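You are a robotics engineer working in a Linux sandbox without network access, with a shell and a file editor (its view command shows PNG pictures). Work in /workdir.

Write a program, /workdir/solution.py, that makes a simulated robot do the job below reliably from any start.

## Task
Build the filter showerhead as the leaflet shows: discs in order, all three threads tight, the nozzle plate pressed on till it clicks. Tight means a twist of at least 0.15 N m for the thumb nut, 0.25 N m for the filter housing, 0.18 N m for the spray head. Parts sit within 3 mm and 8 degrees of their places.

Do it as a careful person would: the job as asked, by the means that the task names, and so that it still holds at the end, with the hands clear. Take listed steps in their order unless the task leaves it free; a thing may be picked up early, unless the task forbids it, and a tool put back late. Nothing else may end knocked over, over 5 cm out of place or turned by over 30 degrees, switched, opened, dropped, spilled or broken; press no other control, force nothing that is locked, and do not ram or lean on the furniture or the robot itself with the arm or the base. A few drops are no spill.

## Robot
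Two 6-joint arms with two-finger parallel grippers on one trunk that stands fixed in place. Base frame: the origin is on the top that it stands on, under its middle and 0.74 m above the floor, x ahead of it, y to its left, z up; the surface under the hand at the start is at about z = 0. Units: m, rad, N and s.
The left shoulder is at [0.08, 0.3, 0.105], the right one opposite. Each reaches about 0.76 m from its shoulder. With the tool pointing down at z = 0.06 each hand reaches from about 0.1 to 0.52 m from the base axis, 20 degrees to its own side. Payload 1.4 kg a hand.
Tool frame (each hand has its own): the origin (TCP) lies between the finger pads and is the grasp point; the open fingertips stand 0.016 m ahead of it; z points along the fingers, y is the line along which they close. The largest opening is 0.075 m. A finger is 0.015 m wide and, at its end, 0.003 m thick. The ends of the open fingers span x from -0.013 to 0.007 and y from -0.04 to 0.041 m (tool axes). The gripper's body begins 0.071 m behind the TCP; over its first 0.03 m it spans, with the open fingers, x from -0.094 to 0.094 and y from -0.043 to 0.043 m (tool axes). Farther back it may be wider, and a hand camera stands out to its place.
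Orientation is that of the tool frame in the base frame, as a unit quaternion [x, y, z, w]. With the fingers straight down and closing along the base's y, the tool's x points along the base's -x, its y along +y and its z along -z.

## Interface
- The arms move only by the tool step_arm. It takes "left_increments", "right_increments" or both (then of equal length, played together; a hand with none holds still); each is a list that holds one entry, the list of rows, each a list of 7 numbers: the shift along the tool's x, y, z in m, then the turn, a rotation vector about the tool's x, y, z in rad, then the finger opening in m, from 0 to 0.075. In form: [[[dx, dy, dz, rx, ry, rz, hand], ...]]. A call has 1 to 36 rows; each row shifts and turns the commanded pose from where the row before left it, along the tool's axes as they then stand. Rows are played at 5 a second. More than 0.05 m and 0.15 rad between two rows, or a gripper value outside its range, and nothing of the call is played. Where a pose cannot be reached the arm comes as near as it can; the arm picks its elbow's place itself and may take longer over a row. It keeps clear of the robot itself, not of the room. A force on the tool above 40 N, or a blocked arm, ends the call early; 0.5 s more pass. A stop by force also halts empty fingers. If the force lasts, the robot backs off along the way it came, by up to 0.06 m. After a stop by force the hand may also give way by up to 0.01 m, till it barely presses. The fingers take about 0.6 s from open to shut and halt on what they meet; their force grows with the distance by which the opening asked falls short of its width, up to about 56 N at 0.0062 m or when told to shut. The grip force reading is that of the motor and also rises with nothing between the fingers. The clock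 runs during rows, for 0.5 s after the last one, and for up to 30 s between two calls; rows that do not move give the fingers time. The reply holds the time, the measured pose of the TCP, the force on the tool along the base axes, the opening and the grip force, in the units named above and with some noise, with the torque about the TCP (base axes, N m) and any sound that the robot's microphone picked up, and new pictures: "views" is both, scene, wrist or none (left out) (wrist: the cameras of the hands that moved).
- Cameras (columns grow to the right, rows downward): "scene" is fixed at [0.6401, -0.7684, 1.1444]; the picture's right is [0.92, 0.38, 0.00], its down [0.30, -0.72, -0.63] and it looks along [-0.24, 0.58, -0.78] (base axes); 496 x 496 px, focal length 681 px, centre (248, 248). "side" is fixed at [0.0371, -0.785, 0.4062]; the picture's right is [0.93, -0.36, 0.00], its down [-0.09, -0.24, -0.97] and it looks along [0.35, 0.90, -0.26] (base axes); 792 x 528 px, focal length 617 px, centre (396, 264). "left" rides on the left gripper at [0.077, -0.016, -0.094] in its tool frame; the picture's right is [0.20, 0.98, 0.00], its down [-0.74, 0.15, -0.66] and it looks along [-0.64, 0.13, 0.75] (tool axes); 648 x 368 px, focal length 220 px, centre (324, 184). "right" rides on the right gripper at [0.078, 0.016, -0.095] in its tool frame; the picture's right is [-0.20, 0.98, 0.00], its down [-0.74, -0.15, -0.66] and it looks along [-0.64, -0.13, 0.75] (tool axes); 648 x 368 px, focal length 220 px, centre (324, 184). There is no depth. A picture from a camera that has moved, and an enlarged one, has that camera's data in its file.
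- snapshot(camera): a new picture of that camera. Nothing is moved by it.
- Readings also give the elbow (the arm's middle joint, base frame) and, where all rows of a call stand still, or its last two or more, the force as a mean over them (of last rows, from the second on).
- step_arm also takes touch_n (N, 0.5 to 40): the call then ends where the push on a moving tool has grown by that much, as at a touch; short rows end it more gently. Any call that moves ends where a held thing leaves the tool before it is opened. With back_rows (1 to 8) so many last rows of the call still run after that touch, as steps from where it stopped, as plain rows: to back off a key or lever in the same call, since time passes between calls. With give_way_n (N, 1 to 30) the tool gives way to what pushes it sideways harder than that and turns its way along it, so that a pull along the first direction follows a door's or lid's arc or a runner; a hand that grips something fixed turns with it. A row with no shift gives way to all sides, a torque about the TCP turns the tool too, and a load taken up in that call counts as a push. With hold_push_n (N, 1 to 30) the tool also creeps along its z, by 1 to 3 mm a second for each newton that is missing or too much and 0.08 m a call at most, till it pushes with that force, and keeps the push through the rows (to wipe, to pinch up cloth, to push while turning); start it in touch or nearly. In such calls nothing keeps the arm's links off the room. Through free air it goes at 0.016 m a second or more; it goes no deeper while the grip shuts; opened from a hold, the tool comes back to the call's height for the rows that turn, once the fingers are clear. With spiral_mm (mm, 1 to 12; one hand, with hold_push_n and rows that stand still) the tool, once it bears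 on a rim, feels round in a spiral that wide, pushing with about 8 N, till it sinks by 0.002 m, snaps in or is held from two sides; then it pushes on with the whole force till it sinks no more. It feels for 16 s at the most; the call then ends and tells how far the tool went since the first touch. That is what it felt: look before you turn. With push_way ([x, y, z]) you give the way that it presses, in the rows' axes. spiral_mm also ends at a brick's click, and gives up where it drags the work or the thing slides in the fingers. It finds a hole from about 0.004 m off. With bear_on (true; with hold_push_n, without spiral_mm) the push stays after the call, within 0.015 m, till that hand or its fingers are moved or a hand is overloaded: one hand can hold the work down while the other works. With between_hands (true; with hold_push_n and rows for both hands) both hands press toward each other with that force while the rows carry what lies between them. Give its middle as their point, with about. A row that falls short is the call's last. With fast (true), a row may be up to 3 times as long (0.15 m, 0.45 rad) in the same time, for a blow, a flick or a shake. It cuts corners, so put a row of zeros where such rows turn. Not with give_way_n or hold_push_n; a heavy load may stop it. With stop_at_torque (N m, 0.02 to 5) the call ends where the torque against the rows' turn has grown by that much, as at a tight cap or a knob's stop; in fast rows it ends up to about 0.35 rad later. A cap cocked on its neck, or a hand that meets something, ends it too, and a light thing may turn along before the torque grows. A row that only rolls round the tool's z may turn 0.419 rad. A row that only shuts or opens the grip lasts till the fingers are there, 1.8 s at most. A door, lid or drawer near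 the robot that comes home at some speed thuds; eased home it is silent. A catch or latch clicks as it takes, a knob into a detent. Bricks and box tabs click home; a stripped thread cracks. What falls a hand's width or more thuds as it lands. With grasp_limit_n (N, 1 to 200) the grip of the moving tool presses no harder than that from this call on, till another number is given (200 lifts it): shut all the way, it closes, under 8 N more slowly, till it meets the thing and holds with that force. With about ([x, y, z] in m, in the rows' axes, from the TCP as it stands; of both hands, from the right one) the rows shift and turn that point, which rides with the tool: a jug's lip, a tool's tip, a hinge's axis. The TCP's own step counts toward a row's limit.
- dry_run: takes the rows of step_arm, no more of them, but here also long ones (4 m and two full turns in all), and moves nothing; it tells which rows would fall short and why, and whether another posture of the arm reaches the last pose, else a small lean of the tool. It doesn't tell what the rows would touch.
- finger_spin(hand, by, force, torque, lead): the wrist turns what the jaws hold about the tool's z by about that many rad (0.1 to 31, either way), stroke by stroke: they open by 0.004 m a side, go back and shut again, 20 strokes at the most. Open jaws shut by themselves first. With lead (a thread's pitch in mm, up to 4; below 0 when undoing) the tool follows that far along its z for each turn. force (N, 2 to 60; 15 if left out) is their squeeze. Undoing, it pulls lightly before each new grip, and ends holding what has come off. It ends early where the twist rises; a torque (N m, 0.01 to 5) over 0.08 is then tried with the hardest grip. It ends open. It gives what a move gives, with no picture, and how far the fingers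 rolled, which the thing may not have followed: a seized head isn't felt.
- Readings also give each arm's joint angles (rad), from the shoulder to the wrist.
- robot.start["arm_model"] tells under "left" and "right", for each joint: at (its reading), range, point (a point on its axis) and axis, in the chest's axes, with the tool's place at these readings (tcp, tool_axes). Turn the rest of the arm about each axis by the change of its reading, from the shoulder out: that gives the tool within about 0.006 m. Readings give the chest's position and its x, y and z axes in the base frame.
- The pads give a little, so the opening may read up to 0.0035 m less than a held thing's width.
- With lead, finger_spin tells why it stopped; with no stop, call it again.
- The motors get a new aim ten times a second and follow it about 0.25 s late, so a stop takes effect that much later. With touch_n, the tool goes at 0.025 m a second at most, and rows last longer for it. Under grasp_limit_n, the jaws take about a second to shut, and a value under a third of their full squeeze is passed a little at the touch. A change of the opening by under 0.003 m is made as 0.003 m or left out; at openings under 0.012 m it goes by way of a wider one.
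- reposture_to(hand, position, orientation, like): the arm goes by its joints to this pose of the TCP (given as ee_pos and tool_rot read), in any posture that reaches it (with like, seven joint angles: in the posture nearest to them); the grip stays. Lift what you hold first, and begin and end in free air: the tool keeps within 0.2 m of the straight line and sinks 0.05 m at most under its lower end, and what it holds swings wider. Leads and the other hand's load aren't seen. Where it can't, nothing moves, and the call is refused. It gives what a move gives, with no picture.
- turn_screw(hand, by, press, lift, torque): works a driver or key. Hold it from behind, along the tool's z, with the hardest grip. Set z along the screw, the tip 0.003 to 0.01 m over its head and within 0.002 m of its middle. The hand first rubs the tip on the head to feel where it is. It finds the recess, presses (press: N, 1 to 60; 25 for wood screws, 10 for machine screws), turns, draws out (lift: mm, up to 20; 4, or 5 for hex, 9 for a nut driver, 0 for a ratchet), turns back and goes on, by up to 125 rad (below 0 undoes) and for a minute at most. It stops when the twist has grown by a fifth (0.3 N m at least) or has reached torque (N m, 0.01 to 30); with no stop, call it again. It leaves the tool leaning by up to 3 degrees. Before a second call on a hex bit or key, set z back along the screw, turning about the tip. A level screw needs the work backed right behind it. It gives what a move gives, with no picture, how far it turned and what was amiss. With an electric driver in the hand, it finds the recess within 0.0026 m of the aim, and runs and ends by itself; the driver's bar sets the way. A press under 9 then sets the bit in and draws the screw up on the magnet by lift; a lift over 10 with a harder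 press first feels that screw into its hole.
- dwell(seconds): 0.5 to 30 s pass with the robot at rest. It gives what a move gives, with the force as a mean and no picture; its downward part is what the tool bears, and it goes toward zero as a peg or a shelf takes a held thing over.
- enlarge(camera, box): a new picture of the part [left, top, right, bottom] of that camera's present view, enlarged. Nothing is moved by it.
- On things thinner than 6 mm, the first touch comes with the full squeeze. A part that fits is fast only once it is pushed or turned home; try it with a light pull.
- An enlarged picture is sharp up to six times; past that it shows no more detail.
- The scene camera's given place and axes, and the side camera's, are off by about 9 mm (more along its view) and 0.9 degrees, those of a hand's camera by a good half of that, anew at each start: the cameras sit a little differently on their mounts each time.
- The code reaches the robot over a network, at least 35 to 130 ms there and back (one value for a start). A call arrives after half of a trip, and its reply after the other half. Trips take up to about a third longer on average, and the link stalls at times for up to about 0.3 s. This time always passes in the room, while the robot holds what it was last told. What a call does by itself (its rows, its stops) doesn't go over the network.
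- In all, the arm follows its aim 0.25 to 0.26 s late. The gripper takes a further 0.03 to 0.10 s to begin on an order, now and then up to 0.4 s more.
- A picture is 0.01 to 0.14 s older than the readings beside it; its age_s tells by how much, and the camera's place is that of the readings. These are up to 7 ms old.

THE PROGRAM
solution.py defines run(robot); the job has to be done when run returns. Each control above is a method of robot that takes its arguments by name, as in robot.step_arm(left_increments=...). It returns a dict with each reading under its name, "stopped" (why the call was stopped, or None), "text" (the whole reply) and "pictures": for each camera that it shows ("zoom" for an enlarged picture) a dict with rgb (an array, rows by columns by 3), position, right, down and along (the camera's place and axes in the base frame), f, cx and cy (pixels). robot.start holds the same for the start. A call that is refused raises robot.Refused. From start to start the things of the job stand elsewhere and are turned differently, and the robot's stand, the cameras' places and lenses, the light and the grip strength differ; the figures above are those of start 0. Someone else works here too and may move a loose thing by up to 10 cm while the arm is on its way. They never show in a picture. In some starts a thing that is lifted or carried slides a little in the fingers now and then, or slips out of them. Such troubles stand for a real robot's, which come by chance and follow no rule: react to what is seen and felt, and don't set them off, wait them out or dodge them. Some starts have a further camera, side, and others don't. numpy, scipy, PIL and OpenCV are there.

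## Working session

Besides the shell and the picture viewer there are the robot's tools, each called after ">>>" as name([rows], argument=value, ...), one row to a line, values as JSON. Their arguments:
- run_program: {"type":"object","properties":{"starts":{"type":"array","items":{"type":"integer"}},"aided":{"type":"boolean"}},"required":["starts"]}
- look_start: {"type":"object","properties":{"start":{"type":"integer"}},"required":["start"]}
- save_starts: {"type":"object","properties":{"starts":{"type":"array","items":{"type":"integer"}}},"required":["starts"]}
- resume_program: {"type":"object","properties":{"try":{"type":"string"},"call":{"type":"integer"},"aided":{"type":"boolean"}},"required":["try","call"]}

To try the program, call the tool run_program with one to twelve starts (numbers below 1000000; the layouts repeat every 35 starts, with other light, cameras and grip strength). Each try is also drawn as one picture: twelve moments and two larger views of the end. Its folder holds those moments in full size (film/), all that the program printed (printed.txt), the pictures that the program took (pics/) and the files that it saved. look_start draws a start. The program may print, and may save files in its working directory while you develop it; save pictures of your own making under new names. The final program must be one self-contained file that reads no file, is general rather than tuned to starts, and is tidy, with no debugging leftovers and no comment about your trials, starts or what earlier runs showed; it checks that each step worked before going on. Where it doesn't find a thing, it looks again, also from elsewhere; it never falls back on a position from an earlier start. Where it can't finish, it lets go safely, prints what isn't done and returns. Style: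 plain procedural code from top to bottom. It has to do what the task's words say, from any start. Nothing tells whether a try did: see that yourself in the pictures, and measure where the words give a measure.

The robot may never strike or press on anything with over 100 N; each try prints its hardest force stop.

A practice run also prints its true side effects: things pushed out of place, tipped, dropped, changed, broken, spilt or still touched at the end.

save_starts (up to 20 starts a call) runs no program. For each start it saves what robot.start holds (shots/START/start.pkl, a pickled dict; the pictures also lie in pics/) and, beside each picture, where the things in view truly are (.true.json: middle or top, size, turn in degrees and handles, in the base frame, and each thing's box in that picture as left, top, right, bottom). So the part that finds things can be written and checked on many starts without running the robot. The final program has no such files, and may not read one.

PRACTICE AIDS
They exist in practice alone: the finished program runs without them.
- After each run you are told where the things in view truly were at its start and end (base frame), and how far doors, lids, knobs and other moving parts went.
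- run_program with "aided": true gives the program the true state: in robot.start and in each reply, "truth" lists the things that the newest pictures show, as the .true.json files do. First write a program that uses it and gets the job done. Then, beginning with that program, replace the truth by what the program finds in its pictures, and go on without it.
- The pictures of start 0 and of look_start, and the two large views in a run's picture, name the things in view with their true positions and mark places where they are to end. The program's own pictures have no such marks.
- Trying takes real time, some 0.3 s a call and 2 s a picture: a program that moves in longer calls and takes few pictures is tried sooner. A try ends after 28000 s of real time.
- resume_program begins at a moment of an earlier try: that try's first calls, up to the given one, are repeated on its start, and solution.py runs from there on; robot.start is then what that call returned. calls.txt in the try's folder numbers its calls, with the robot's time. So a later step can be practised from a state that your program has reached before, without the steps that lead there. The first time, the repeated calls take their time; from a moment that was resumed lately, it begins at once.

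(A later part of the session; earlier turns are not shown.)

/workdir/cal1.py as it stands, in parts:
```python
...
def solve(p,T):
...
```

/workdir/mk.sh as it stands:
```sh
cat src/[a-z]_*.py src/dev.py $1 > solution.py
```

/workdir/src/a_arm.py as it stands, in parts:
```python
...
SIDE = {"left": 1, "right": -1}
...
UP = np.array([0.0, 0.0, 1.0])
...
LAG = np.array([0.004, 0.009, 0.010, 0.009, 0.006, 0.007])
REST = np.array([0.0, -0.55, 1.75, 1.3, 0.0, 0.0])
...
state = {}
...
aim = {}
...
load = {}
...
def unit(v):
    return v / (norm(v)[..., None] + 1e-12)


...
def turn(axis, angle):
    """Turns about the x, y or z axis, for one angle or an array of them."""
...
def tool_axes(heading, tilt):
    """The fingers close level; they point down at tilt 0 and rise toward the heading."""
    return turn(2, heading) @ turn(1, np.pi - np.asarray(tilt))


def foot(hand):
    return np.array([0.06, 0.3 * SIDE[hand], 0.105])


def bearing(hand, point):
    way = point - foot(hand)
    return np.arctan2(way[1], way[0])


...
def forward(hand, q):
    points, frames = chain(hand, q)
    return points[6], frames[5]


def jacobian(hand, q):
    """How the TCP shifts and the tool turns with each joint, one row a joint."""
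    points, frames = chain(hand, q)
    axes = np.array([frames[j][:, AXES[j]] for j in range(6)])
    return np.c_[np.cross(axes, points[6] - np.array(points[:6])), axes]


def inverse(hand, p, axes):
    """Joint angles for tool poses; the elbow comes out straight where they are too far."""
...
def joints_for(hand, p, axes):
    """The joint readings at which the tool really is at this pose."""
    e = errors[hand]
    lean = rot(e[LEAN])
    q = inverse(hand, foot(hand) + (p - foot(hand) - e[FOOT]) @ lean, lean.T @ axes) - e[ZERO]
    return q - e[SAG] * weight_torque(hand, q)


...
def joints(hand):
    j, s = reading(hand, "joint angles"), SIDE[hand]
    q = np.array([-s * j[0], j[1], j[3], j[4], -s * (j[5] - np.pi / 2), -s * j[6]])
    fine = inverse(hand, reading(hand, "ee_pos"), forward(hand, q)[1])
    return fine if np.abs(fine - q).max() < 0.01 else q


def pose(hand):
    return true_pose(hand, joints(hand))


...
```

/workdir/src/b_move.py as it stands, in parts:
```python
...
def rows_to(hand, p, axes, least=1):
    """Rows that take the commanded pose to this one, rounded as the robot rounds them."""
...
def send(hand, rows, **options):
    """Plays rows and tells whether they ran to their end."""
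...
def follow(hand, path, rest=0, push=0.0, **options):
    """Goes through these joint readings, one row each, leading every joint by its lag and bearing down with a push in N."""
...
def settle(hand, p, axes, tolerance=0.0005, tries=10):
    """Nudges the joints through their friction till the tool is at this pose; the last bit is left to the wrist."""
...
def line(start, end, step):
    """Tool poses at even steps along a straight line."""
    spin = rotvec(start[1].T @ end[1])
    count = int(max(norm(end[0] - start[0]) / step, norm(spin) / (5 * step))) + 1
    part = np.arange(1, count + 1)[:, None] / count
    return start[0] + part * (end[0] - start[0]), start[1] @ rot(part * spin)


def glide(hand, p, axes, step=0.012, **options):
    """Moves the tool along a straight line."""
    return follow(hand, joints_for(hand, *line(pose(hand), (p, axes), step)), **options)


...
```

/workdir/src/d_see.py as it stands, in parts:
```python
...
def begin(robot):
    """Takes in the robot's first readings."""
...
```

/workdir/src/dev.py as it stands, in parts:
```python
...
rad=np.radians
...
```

View /workdir/m.png

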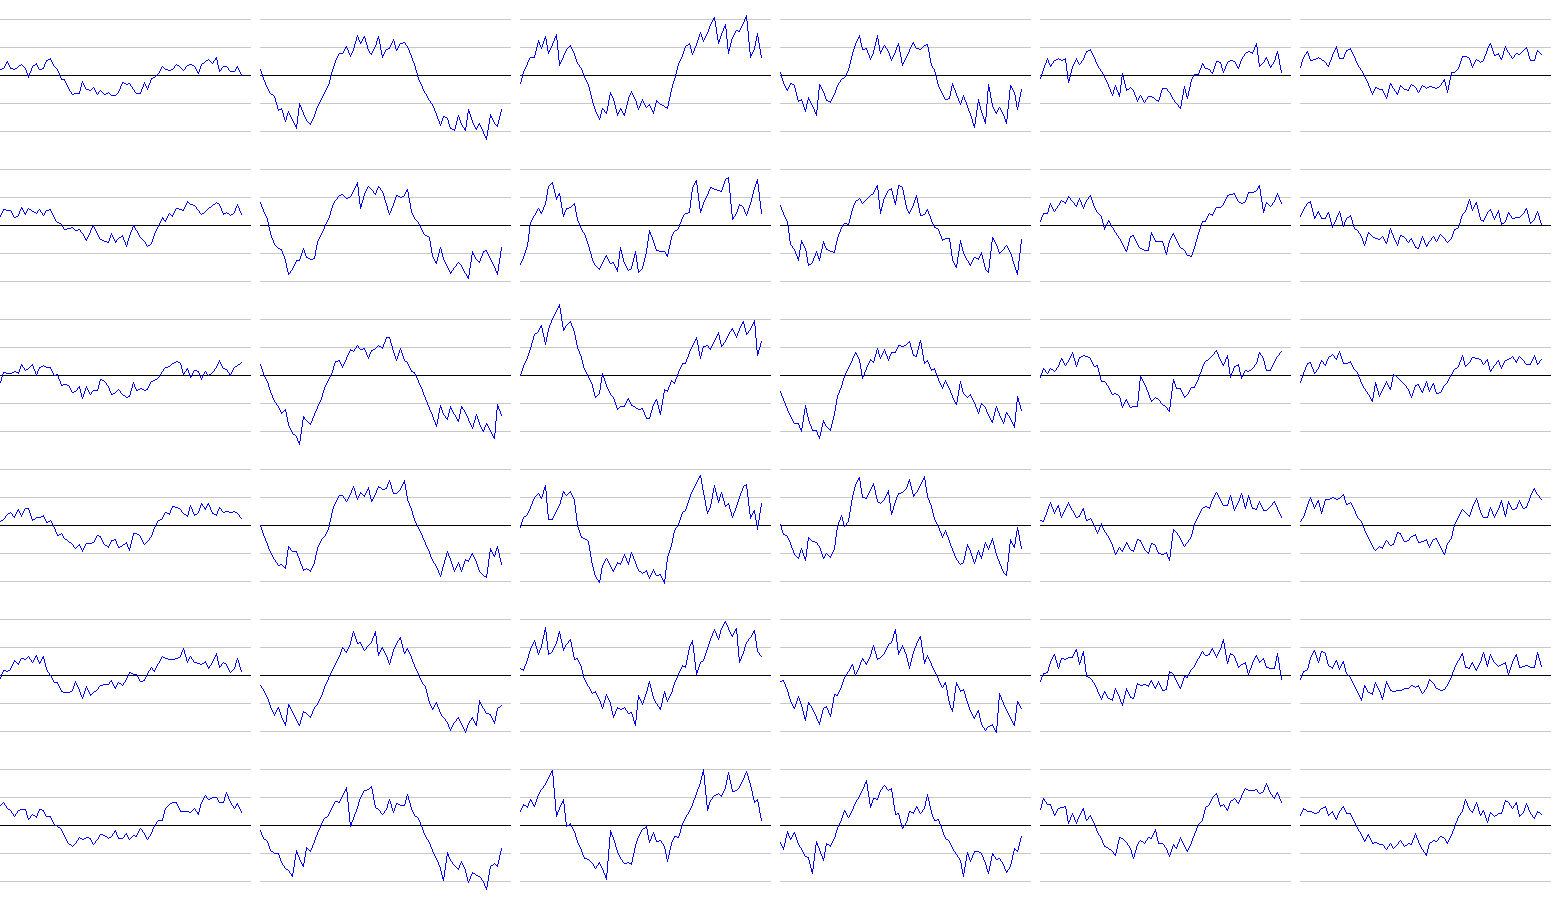

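```bash
cd /workdir && cat > a10.py <<'E'
from off import *
for s in (36,):
    D,E,Q0=pickle.load(open(f'runs/043_start{s}/hyst.pkl','rb'))
    for hi,h in enumerate(SIDE):
        J=jacobian(h,Q0[h]); R=turn(2,bearing(h,forward(h,Q0[h])[0]))
        print(h,Q0[h]); print(np.round(J[:,:3]@R,3))
        c,q=D[:,hi,0],D[:,hi,1]
        for k in range(46,68):
            print(np.round(c[k,0]*1000),np.round((q[k]-q[k-1])*1000,1),np.round((c[k]-q[k])*1000).astype(int),np.round((c[k]-q[k])@J[:,:3]@R*1000,1))
E
python3 a10.py
```

```text
left [-0.4563  0.0957  1.46    0.9231  0.0269  0.0344]
[[ 0.     0.402  0.   ]
 [ 0.11   0.001 -0.382]
 [-0.153 -0.001 -0.357]
 [-0.216 -0.002 -0.113]
 [-0.001 -0.166  0.002]
 [ 0.002  0.044  0.   ]]
-25.0 [ 1.6  0.3  2.6 -5.9  0.8  6.7] [ 3 -9  4 -2  5  3] [-1.2  0.4  2. ]
-22.0 [ 2.7  0.5 -0.5  0.1  1.8  1.7] [  3 -12   8  -5   6   5] [-1.5  0.5  2.4]
-19.0 [ 2.  -0.2  0.2 -0.   2.   1. ] [  4 -15  10  -8   7   6] [-1.5  0.7  2.8]
-16.0 [ 2.2  0.4 -0.  -0.4  1.3  3.8] [  5 -18  13 -10   9   6] [-1.8  0.8  3.4]
-13.0 [  3.8 -10.5  10.6 -11.1   6.3   3. ] [  4 -11   6  -2   5   6] [-1.6  1.   2.3]
-10.0 [ 6.8  0.4 -1.6  1.3  4.9  4.8] [  0 -14  10  -7   3   4] [-1.7 -0.4  2.4]
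-7.0 [ 1.1 -1.1  2.9 -1.8 -0.6  1.3] [  2 -16  11  -8   7   6] [-1.7 -0.   3.2]
-4.0 [ 6.1 -7.8  4.6 -3.7 10.9  7.5] [ -1 -11   9  -7  -1   1] [-1.1 -0.2  1.8]
-1.0 [ 0.7 -0.1  0.6 -0.5 -0.8  0.9] [  2 -14  12 -10   3   3] [-1.3  0.3  2.3]
2.0 [ 3.1 -0.2 -1.   1.2  2.   1. ] [  1 -17  15 -14   4   5] [-1.2  0.1  2.5]
5.0 [ 5.9 -8.6  8.4 -6.8  7.9  5.9] [ -2 -11  10 -10  -1   2] [-0.6 -0.4  1.8]
8.0 [ 0.4 -0.8  1.3 -1.5  0.2  0.3] [  1 -14  12 -12   2   5] [-0.8  0.4  2.2]
11.0 [ 4.2 -0.2  0.3 -0.1  3.5  2.4] [  0 -16  14 -14   1   6] [-0.8  0.   2.6]
14.0 [ 1.9 -0.3  0.7 -0.5  2.   1.9] [  1 -19  17 -17   2   7] [-1.   0.3  3.2]
17.0 [ 1.1 -7.6  6.5 -8.9  1.1  5.1] [  3 -14  13 -11   4   5] [-1.2  0.6  2. ]
20.0 [ 0.9 -0.2  0.2 -0.1 -0.7  1.2] [  5 -17  16 -14   8   7] [-1.3  1.   2.4]
23.0 [ 5.7 -0.1  0.1 -0.   5.1  4.4] [  2 -20  19 -17   6   5] [-1.4  0.1  2.8]
26.0 [ 3.2 -5.8  7.2 -6.4  7.1  4.1] [  2 -17  15 -14   2   4] [-1.2  0.7  2.9]
29.0 [ 5.3 -0.4  1.4 -0.9  3.2  3.2] [  0 -20  16 -16   2   4] [-1.3 -0.2  3.6]
32.0 [0. 0. 0. 0. 0. 0.] [  3 -23  19 -19   5   7] [-1.4  0.7  3.9]
35.0 [  2.5 -15.5  15.4 -13.9   1.    5.8] [  3 -10   7  -8   7   4] [-0.5  0.4  2.4]
38.0 [ 1.8  1.2 -1.8  1.7  1.1  1.4] [  5 -15  12 -13   8   5] [-0.7  0.7  2.7]
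right [ 0.4563  0.0957  1.46    0.9231 -0.0269 -0.0344]
[[-0.     0.402  0.   ]
 [ 0.11  -0.001 -0.382]
 [-0.153  0.001 -0.357]
 [-0.216  0.002 -0.113]
 [ 0.001 -0.166 -0.002]
 [-0.002  0.044 -0.   ]]
-25.0 [ 1.1 -0.7  2.1 -5.3  2.4  4.2] [ 4 -7  5 -2  6  4] [-1.1  0.9  0.8]
-22.0 [ 3.5 -0.1 -0.7  0.7  3.5  4. ] [  4 -10   9  -6   6   3] [-1.3  0.6  1. ]
-19.0 [0. 0. 0. 0. 0. 0.] [  7 -13  12  -9   9   6] [-1.3  1.5  1.4]
-16.0 [ 3.5 -0.8  0.4  0.5  0.5 -0. ] [  6 -15  15 -12  12   9] [-1.2  1.1  1.7]
-13.0 [ 3.6  0.6  0.5 -1.1  5.4  7.5] [  6 -19  18 -14   9   5] [-1.7  1.   2.4]
-10.0 [ 4.5 -7.1  8.8 -3.8  5.3  5.4] [  4 -14  12 -13   7   3] [-0.5  0.7  2.9]
-7.0 [ 4.  -7.8 10.3 -9.5  2.6  2.8] [ 3 -9  4 -7  7  3] [-0.1  0.2  2.8]
-4.0 [-0.7 -0.2  1.  -0.8 -0.4 -0.5] [  7 -12   7  -9  11   6] [-0.4  1.3  3.4]
-1.0 [ 6.3  1.4 -4.9  1.5  8.6  6.4] [  3 -17  14 -14   5   3] [-1.   0.7  2.8]
2.0 [ 1.8 -6.3  8.9 -7.6 -0.1 -0.1] [  4 -13   8  -9   8   6] [-0.7  0.7  3.2]
5.0 [0. 0. 0. 0. 0. 0.] [  8 -16  11 -12  11   9] [-0.9  1.6  3.6]
8.0 [ 5.  -7.   7.6 -8.7  8.2  8.6] [  6 -12   7  -6   6   3] [-1.   1.4  3.1]
11.0 [ 1.2 -2.5  2.3 -0.8 -1.7 -2.2] [  8 -13   8  -9  11   9] [-0.7  1.6  3.3]
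14.0 [ 6.3 -5.8  7.5 -6.7  7.8  6.1] [  4 -10   3  -5   6   5] [-0.5  0.9  3.4]
17.0 [ 3.8  0.5 -1.   2.6  3.5  2.7] [  3 -14   7 -10   5   6] [-0.3  0.7  3.9]
20.0 [0. 0. 0. 0. 0. 0.] [  6 -17  10 -13   8   9] [-0.4  1.5  4.3]
23.0 [ 4.6 -1.5 -1.2  0.7  6.1  5.9] [  5 -18  14 -17   5   6] [-0.4  1.3  3.8]
26.0 [ 2.9 -2.4  2.7 -2.4  3.2  2.5] [  5 -19  15 -18   5   6] [-0.4  1.4  4. ]
29.0 [  3.2 -13.3  15.  -15.6   1.5  -0.7] [ 5 -8  2 -5  6 10] [-0.2  1.2  2.9]
32.0 [ 2.7 -0.3  0.3 -0.   0.8 -0.2] [  5 -11   5  -8   9  13] [-0.3  1.1  3.4]
35.0 [  4.   -6.3   9.4 -10.    5.7   5.5] [ 4 -8 -1 -1  6 11] [-0.5  1.1  3.6]
38.0 [ 4.5  3.3 -5.8  4.5  6.2  4.7] [  2 -14   8  -9   3   9] [-0.9  0.9  3.7]
```

```bash
cd /workdir && cat > e27.py <<'E'
def sinkB(hand,p,axes,log,step=0.0015,gain=0.6):
    goals=line((np.r_[p[:2],pose(hand)[0][2]],axes),(p,axes),step)[0]
    out=unit((p-foot(hand))*[1,1,0]); side=np.cross(UP,out)
    follow(hand,joints_for(hand,goals[:2],axes[None].repeat(2,0)))
    for a,b in zip(goals[1:],goals[2:]):
        off=a-pose(hand)[0]; log(a); s=off@side
        send(hand,rows_to(hand,aim[hand][0]+b-a+gain*(off@out)*out+0.3*off[2]*UP+(abs(s)>0.0005)*s*side,aim[hand][1]))
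    log(goals[-1])
def sinkC(hand,p,axes,log,step=0.0015,gain=0.6):
    goals=line((np.r_[p[:2],pose(hand)[0][2]],axes),(p,axes),step)[0]
    q=joints(hand); J=jacobian(hand,q)[:,:3]; mv=[2,3,4]
    cmd=q.copy(); d=np.linalg.solve(J[mv].T,-UP); cmd[2:4]+=np.sign(d[:2])*LAG[2:4]; cmd[4]=inverse(hand,*aim[hand])[4]
    a=pose(hand)[0]
    for b in goals:
        off=a-pose(hand)[0]; J=jacobian(hand,joints(hand))[:,:3]
        d=np.linalg.solve(J[mv].T,b-a+off*[gain,gain,0.3]); d[2]*=1.5*(abs(d[2])>0.002)
        cmd[mv]+=d
        send(hand,rows_to(hand,*forward(hand,cmd))); log(b); a=b
def sinkA(hand,p,axes,log,step=0.004):
    goals=line((np.r_[p[:2],pose(hand)[0][2]],axes),(p,axes),step)[0]
    for b in goals: glide(hand,b,axes,0.0015,rest=1); log(b)
def run(robot):
    begin(robot); D={}; LAG[:]=[0.004,0.012,0.012,0.011,0.006,0.006]
    for h in SIDE: follow(h,np.linspace(joints(h),REST,9)[1:])
    dice=np.random.RandomState(0)
    for hand in SIDE:
      for x,y,z,tilt,dh in ((0.42,0.05,0.215,36,0),(0.4,-0.05,0.215,42,30),(0.36,0.05,0.25,45,-20)):
        p=np.array([x,y*SIDE[hand],z]); axes=tool_axes(bearing(hand,p)+rad(dh),rad(tilt)); R=turn(2,bearing(hand,p))
        follow(hand,np.linspace(joints(hand),joints_for(hand,p+0.02*UP,axes),15)[1:])
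        for f in (sinkA,sinkB,sinkC)*2:
            g=p+dice.randn(3)*0.001; glide(hand,g+0.015*UP,axes); n=state['n']; settle(hand,g+0.012*UP,axes,0.0006,5); n=state['n']-n; L=[]
            f(hand,g,axes,lambda a: L.append((pose(hand)[0]-a)@R*1000))
            D.setdefault(f.__name__,[]).append((hand,n,np.array(L)))
      follow(hand,np.linspace(joints(hand),REST,15)[1:])
    pickle.dump(D,open('sink.pkl','wb'))
E
sh mk.sh "e27.py"
cat > a10.py <<'E'
import pickle,glob,sys,numpy as np
np.set_printoptions(linewidth=200,suppress=True,precision=2)
D={}
for f in glob.glob(f'runs/{sys.argv[1]}_*/sink.pkl'):
    for k,v in pickle.load(open(f,'rb')).items(): D.setdefault(k,[]).extend(v)
for k,v in D.items():
    print(k,'settle calls',np.mean([n for _,n,_ in v]))
    for i in range(-min(len(L) for *_,L in v),0):
        E=np.array([L[i] for *_,L in v]); print('  ',i,'mean',E.mean(0),'sd',E.std(0),'max',abs(E).max(0))
E
```

```text
(no output)
```

>>> run_program(starts=[36,72], aided=true)

```text
start 36: the program ran to its end; ended at 402 s after 360 calls; force stops 0; side effects: none; picture: runs/044_start36/film.png
truly, at the start (base frame, m): housing seal middle [0.24, -0.215, 0.02], turned -90.0 degrees; mesh screen middle [0.389, 0.05, 0.004], turned -146.0 degrees; copper filter disc middle [0.333, 0.194, 0.007], turned 17.0 degrees; calcium filter disc middle [0.428, 0.343, 0.007], turned 17.0 degrees; carbon filter disc middle [0.412, 0.167, 0.007], turned -112.0 degrees; clay filter disc middle [0.108, 0.07, 0.007], turned -76.0 degrees; zeolite filter disc middle [0.227, 0.227, 0.007], turned 176.0 degrees; mesh screen middle [0.449, -0.111, 0.004], turned 86.0 degrees; flow limiter middle [0.319, -0.216, 0.01], turned 46.0 degrees; rubber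 washer middle [0.24, -0.28, 0.02], turned -90.0 degrees; thumb nut middle [0.397, 0.246, 0.007], turned -84.0 degrees; filter housing middle [0.462, -0.464, 0.029], turned -77.0 degrees; spray head middle [0.443, -0.269, 0.031], turned 107.0 degrees; nozzle plate middle [0.15, -0.078, 0.007], turned -151.0 degrees; leaflet middle [0.589, 0.225, 0.133], turned -91.0 degrees; masking tape middle [0.63, -0.61, 0.013], turned -95.0 degrees
truly, at the end (base frame, m): housing seal middle [0.24, -0.215, 0.02], turned -90.0 degrees; mesh screen middle [0.389, 0.05, 0.004], turned -146.0 degrees; copper filter disc middle [0.333, 0.194, 0.007], turned 17.0 degrees; calcium filter disc middle [0.428, 0.343, 0.007], turned 17.0 degrees; carbon filter disc middle [0.412, 0.167, 0.007], turned -112.0 degrees; clay filter disc middle [0.108, 0.07, 0.007], turned -76.0 degrees; zeolite filter disc middle [0.227, 0.227, 0.007], turned 176.0 degrees; mesh screen middle [0.449, -0.111, 0.004], turned 86.0 degrees; flow limiter middle [0.319, -0.216, 0.01], turned 46.0 degrees; thumb nut middle [0.397, 0.246, 0.007], turned -84.0 degrees; filter housing middle [0.462, -0.464, 0.029], turned -77.0 degrees; spray head middle [0.443, -0.269, 0.031], turned 107.0 degrees; nozzle plate middle [0.15, -0.078, 0.007], turned -151.0 degrees; leaflet middle [0.589, 0.225, 0.133], turned -91.0 degrees

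start 72: the program ran to its end; ended at 429 s after 379 calls; force stops 0; side effects: none; picture: runs/044_start72/film.png
truly, at the start (base frame, m): housing seal middle [0.34, -0.215, 0.02], turned -90.0 degrees; mesh screen middle [0.306, 0.05, 0.004], turned -8.0 degrees; copper filter disc middle [0.174, 0.219, 0.007], turned 117.0 degrees; calcium filter disc middle [0.514, -0.141, 0.007], turned -2.0 degrees; carbon filter disc middle [0.393, 0.057, 0.007], turned -52.0 degrees; clay filter disc middle [0.225, 0.084, 0.007], turned -126.0 degrees; zeolite filter disc middle [0.443, 0.291, 0.007], turned -33.0 degrees; mesh screen middle [0.505, -0.015, 0.004], turned 82.0 degrees; flow limiter middle [0.457, -0.177, 0.01], turned 42.0 degrees; rubber washer middle [0.34, -0.28, 0.02], turned -90.0 degrees; thumb nut middle [0.44, 0.129, 0.007], turned -9.0 degrees; filter housing middle [0.554, -0.393, 0.029], turned -13.0 degrees; spray head middle [0.293, -0.123, 0.031], turned -63.0 degrees; nozzle plate middle [0.334, -0.477, 0.007], turned -164.0 degrees; leaflet middle [0.672, 0.128, 0.133], turned -90.0 degrees
truly, at the end (base frame, m): housing seal middle [0.34, -0.215, 0.02], turned -90.0 degrees; mesh screen middle [0.306, 0.05, 0.004], turned -8.0 degrees; copper filter disc middle [0.174, 0.219, 0.007], turned 117.0 degrees; calcium filter disc middle [0.514, -0.141, 0.007], turned -2.0 degrees; carbon filter disc middle [0.393, 0.057, 0.007], turned -52.0 degrees; clay filter disc middle [0.225, 0.084, 0.007], turned -126.0 degrees; zeolite filter disc middle [0.443, 0.291, 0.007], turned -33.0 degrees; mesh screen middle [0.505, -0.015, 0.004], turned 82.0 degrees; flow limiter middle [0.457, -0.177, 0.01], turned 42.0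 degrees; rubber washer middle [0.34, -0.28, 0.02], turned -90.0 degrees; thumb nut middle [0.44, 0.129, 0.007], turned -9.0 degrees; filter housing middle [0.554, -0.393, 0.029], turned -13.0 degrees; spray head middle [0.293, -0.123, 0.031], turned -63.0 degrees; nozzle plate middle [0.334, -0.477, 0.007], turned -164.0 degrees
```

```bash
cd /workdir && python3 a10.py 044
```

```text
sinkA settle calls 2.3333333333333335
   -3 mean [ 0.06 -0.01 -1.16] sd [0.5  0.58 1.09] max [1.18 1.13 3.8 ]
   -2 mean [ 0.07 -0.02 -1.26] sd [0.47 0.73 0.89] max [1.01 1.49 2.92]
   -1 mean [ 0.12  0.02 -1.14] sd [0.51 0.8  1.29] max [1.14 1.42 3.81]
sinkB settle calls 3.0833333333333335
   -6 mean [ 0.17  0.04 -1.19] sd [0.43 0.45 0.88] max [1.3  0.87 2.88]
   -5 mean [-0.18 -0.13 -0.71] sd [0.43 0.36 0.85] max [1.02 0.82 2.65]
   -4 mean [-0.05 -0.02 -0.4 ] sd [0.38 0.37 0.73] max [0.68 0.78 1.61]
   -3 mean [-0.09  0.07 -0.25] sd [0.39 0.34 0.72] max [0.71 0.72 2.02]
   -2 mean [ 0.04 -0.02 -0.08] sd [0.4  0.36 0.76] max [0.93 1.1  1.65]
   -1 mean [-0.1  0.  -0.3] sd [0.41 0.34 0.58] max [1.03 0.75 1.55]
sinkC settle calls 2.9166666666666665
   -7 mean [ 0.28  0.1  -1.39] sd [0.42 0.56 1.4 ] max [0.96 1.36 4.53]
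   -6 mean [ 0.14  0.11 -1.2 ] sd [0.31 0.5  1.21] max [0.58 1.   3.55]
   -5 mean [ 0.06  0.07 -0.96] sd [0.23 0.49 1.27] max [0.55 0.99 2.99]
   -4 mean [-0.02  0.2  -0.78] sd [0.29 0.66 1.16] max [1.01 1.66 3.24]
   -3 mean [-0.13 -0.02 -0.45] sd [0.4  0.35 1.08] max [1.18 0.77 3.26]
   -2 mean [-0.1  -0.08  0.16] sd [0.45 0.39 1.24] max [1.18 1.   2.52]
   -1 mean [-0.19  0.12  0.32] sd [0.4  0.41 1.38] max [0.9  0.85 3.87]
```

```bash
cd /workdir; python3 -c "
import pickle,numpy as np
W=pickle.load(open('W.pkl','rb'))
import collections
N=collections.defaultdict(list)
for s in range(35):
    for t in W[s]: N[t['name']].append(t['centre'][:2])
for n,v in N.items():
    v=np.array(v); print(n,len(v),v.min(0),v.max(0))
print(N['masking tape'])
print(W[0][0])
"; ls runs/041_start0 runs/041_start0/film | head -30; tail -30 runs/041_start0/printed.txt | cut -c1-260
```

```text
housing seal 35 [ 0.124 -0.222] [0.351 0.067]
mesh screen 69 [ 0.114 -0.159] [0.658 0.528]
copper filter disc 35 [0.138 0.035] [0.74  0.461]
calcium filter disc 35 [ 0.133 -0.141] [0.55  0.453]
carbon filter disc 35 [ 0.008 -0.111] [0.605 0.486]
clay filter disc 35 [ 0.108 -0.003] [0.592 0.595]
zeolite filter disc 35 [ 0.139 -0.193] [0.574 0.546]
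flow limiter 35 [ 0.012 -0.476] [0.578 0.203]
rubber washer 34 [ 0.078 -0.28 ] [0.352 0.028]
thumb nut 34 [ 0.155 -0.131] [0.652 0.45 ]
filter housing 35 [ 0.161 -0.464] [0.605 0.134]
spray head 35 [ 0.167 -0.405] [0.524 0.291]
nozzle plate 35 [ 0.008 -0.477] [0.65  0.153]
leaflet 34 [ 0.503 -0.039] [0.807 0.391]
masking tape 27 [ 0.12 -0.61] [ 0.73 -0.36]
[[0.63, -0.61], [0.262, -0.488], [0.68, -0.56], [0.191, -0.559], [0.68, -0.56], [0.226, -0.523], [0.73, -0.51], [0.12, -0.559], [0.73, -0.51], [0.73, -0.51], [0.68, -0.56], [0.73, -0.51], [0.226, -0.594], [0.68, -0.56], [0.68, -0.56], [0.68, -0.56], [0.58, -0.36], [0.262, -0.488], [0.191, -0.559], [0.73, -0.51], [0.226, -0.594], [0.12, -0.559], [0.156, -0.523], [0.68, -0.56], [0.68, -0.46], [0.63, -0.36], [0.68, -0.56]]
{'name': 'housing seal', 'centre': [0.332, -0.222, 0.019], 'size': [0.059, 0.059, 0.005], 'yaw': -85.0, 'tilt': 1, 'foot_top_z': [0.016, 0.023], 'box': [439, 428, 491, 461]}
runs/041_start0:
calls.txt
ck_plate_on.pkl
film
film.png
pics
printed.txt
solution.py
views

runs/041_start0/film:
00_1429s.png
01_1585s.png
02_1669s.png
03_1715s.png
04_1731s.png
05_1733s.png
06_1738s.png
07_1741s.png
08_1746s.png
09_1750s.png
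10_1753s.png
11_1765s.png
  grip n980 p [ 424.6 -158.3   18.8] e [  0   0   3 -10   7   1] F [-1.7 -0.4  0.6] M [ 0.04 -0.01  0.01] w 0.0567 g 16.1
  TRUE nozzle plate [ 425 -156   79] tilt 1 yaw -76.0 size [0.058, 0.058, 0.013]
  tower right 0.58 0.64 [ 0.6 -1.1  0.4] [ -0.8  -0.2 251.3] [0.4 0.5]
  tower left 0.34 0.64 [ 2.6 -2.7  0.4] [ -1.9   2.6 251.9] [0.5 0.9]
  off [ 0.1  0.4 -0.4] [0.7 0.7]
  down 0.244 n995 p [405.1 -53.7 261.4] e [ -2 -12  14 -13  -5  10] F [0.  0.7 1.8] M [ 0.   -0.01  0.03] w 0.0567 g 15.5 [  0.3  -0.6 243.9]
  down 0.24 n996 p [403.8 -51.7 256.6] e [ 1 -9  7 -7 -2  2] F [0.2 0.2 1.5] M [0.   0.   0.02] w 0.0567 g 15.4 [ -1.1   1.6 239. ]
  down 0.236 n997 p [404.9 -53.4 256.1] e [-4 -6 14 -9  4 -5] F [-0.4  2.2  2.6] M [-0.04  0.06 -0.02] w 0.0567 g 15.1 [  0.2  -0.1 238.6]
  tower right 0.48 0.72 [ 0.2 -1.   0.1] [ -0.3  -0.7 238.5] [-0.4 -0.4]
  tower left 0.39 0.63 [ 2.6 -2.7  0.3] [ -2.    2.2 239.5] [-0.8  0.3]
  TRUE nozzle plate [410 -50 244] tilt 0 yaw -130.0 size [0.058, 0.058, 0.013]
  TRUE nozzle plate [410 -50 244] tilt 0 yaw -130.0 size [0.058, 0.058, 0.013]
checkpoint plate_on call 1003 t 1718.2
  tower right 0.39 0.75 [-0.  -1.1 -0.1] [  0.   -0.2 238.2] [-0.1 -0. ]
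  tower left 0.36 0.66 [ 2.6 -2.7  0.4] [ -2.4   2.4 239.3] [-0.   0.3]
3 True n1010 p [403.3 -53.1 267.5] e [ 2 14 10 46  0  5] F [-0.2 -0.3  3.4] M [ 0.01  0.01 -0.03] w 0.0 g 14.2 [ -0.3   0.2 251. ] [] [(-130.0, 0.244)]
6 True n1012 p [403.2 -53.  266.5] e [  0  40  11 100   2   2] F [0.4 0.5 5.1] M [ 0.02 -0.02 -0.01] w 0.0 g 14.7 [ -0.6   0.3 249.9] [] [(-130.0, 0.244)]
9 True n1014 p [403.1 -53.8 265.1] e [  1  48  33 134   7  -6] F [0.6 0.2 8.3] M [ 0.09 -0.01  0.05] w 0.0 g 14.7 [ -0.9  -0.7 248.5] [] [(-130.0, 0.244)]
12 True n1016 p [401.  -53.4 263.1] e [  1  64  62 175  11  -5] F [ 0.3 -0.4 13.2] M [ 0.05 -0.02 -0.01] w 0.0 g 15.1 [ -3.   -0.4 246.4] [] [(-130.0, 0.244)]
15 True n1018 p [401.6 -54.9 261.9] e [ -2  82  68 225  14   5] F [-0.2  1.6 15.3] M [ 0.01 -0.07  0.02] w 0.0 g 14.6 [ -2.5  -1.8 245.3] [] [(-130.0, 0.244)]
18 True n1020 p [400.  -53.2 259.8] e [  0  94  81 266  14   2] F [ 0.1  0.1 16.9] M [ 0.07 -0.1   0.02] w 0.0 g 14.4 [ -4.2  -0.3 243.1] [] [(-130.0, 0.244)]
  TEXT 1022 heard: snap
21 True n1022 p [401.1 -54.4 255.2] e [ -4  99  96 304  17  -3] F [ 0.5  1.2 18.5] M [ 0.07 -0.09 -0.01] w 0.0 g 14.5 [ -3.3  -1.6 238.4] ['heard: snap'] [(-130.0, 0.243)]
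24 True n1024 p [401.3 -53.8 252.6] e [ -4 108 111 347  20  -1] F [ 1.   1.6 21.5] M [ 0.05 -0.1  -0.04] w 0.0 g 14.6 [ -3.2  -1.  235.8] [] [(-130.0, 0.243)]
27 True n1026 p [400.9 -53.5 251.3] e [ -5 124 119 395  22   1] F [ 1.5  1.2 23.5] M [ 0.09 -0.14  0.  ] w 0.0 g 15.5 [ -3.6  -0.8 234.5] [] [(-130.0, 0.243)]
30 True n1028 p [400.6 -53.  250.5] e [ -6 138 131 441  23   3] F [ 1.6  1.1 25.5] M [ 0.08 -0.18  0.01] w 0.0 g 14.7 [ -4.   -0.3 233.6] [] [(-130.0, 0.243)]
  pic pushed
  tower right 0.34 0.82 [ 0.  -0.5  0.1] [ -0.3  -0.2 236.9] [-0.1 -0.2]
  tower left 0.36 0.83 [ 2.4 -2.4  0.3] [ -2.2   2.2 238.3] [-0.2  0.2]
  TRUE nozzle plate [410 -50 243] tilt 0 yaw -130.0 size [0.058, 0.058, 0.013]
```

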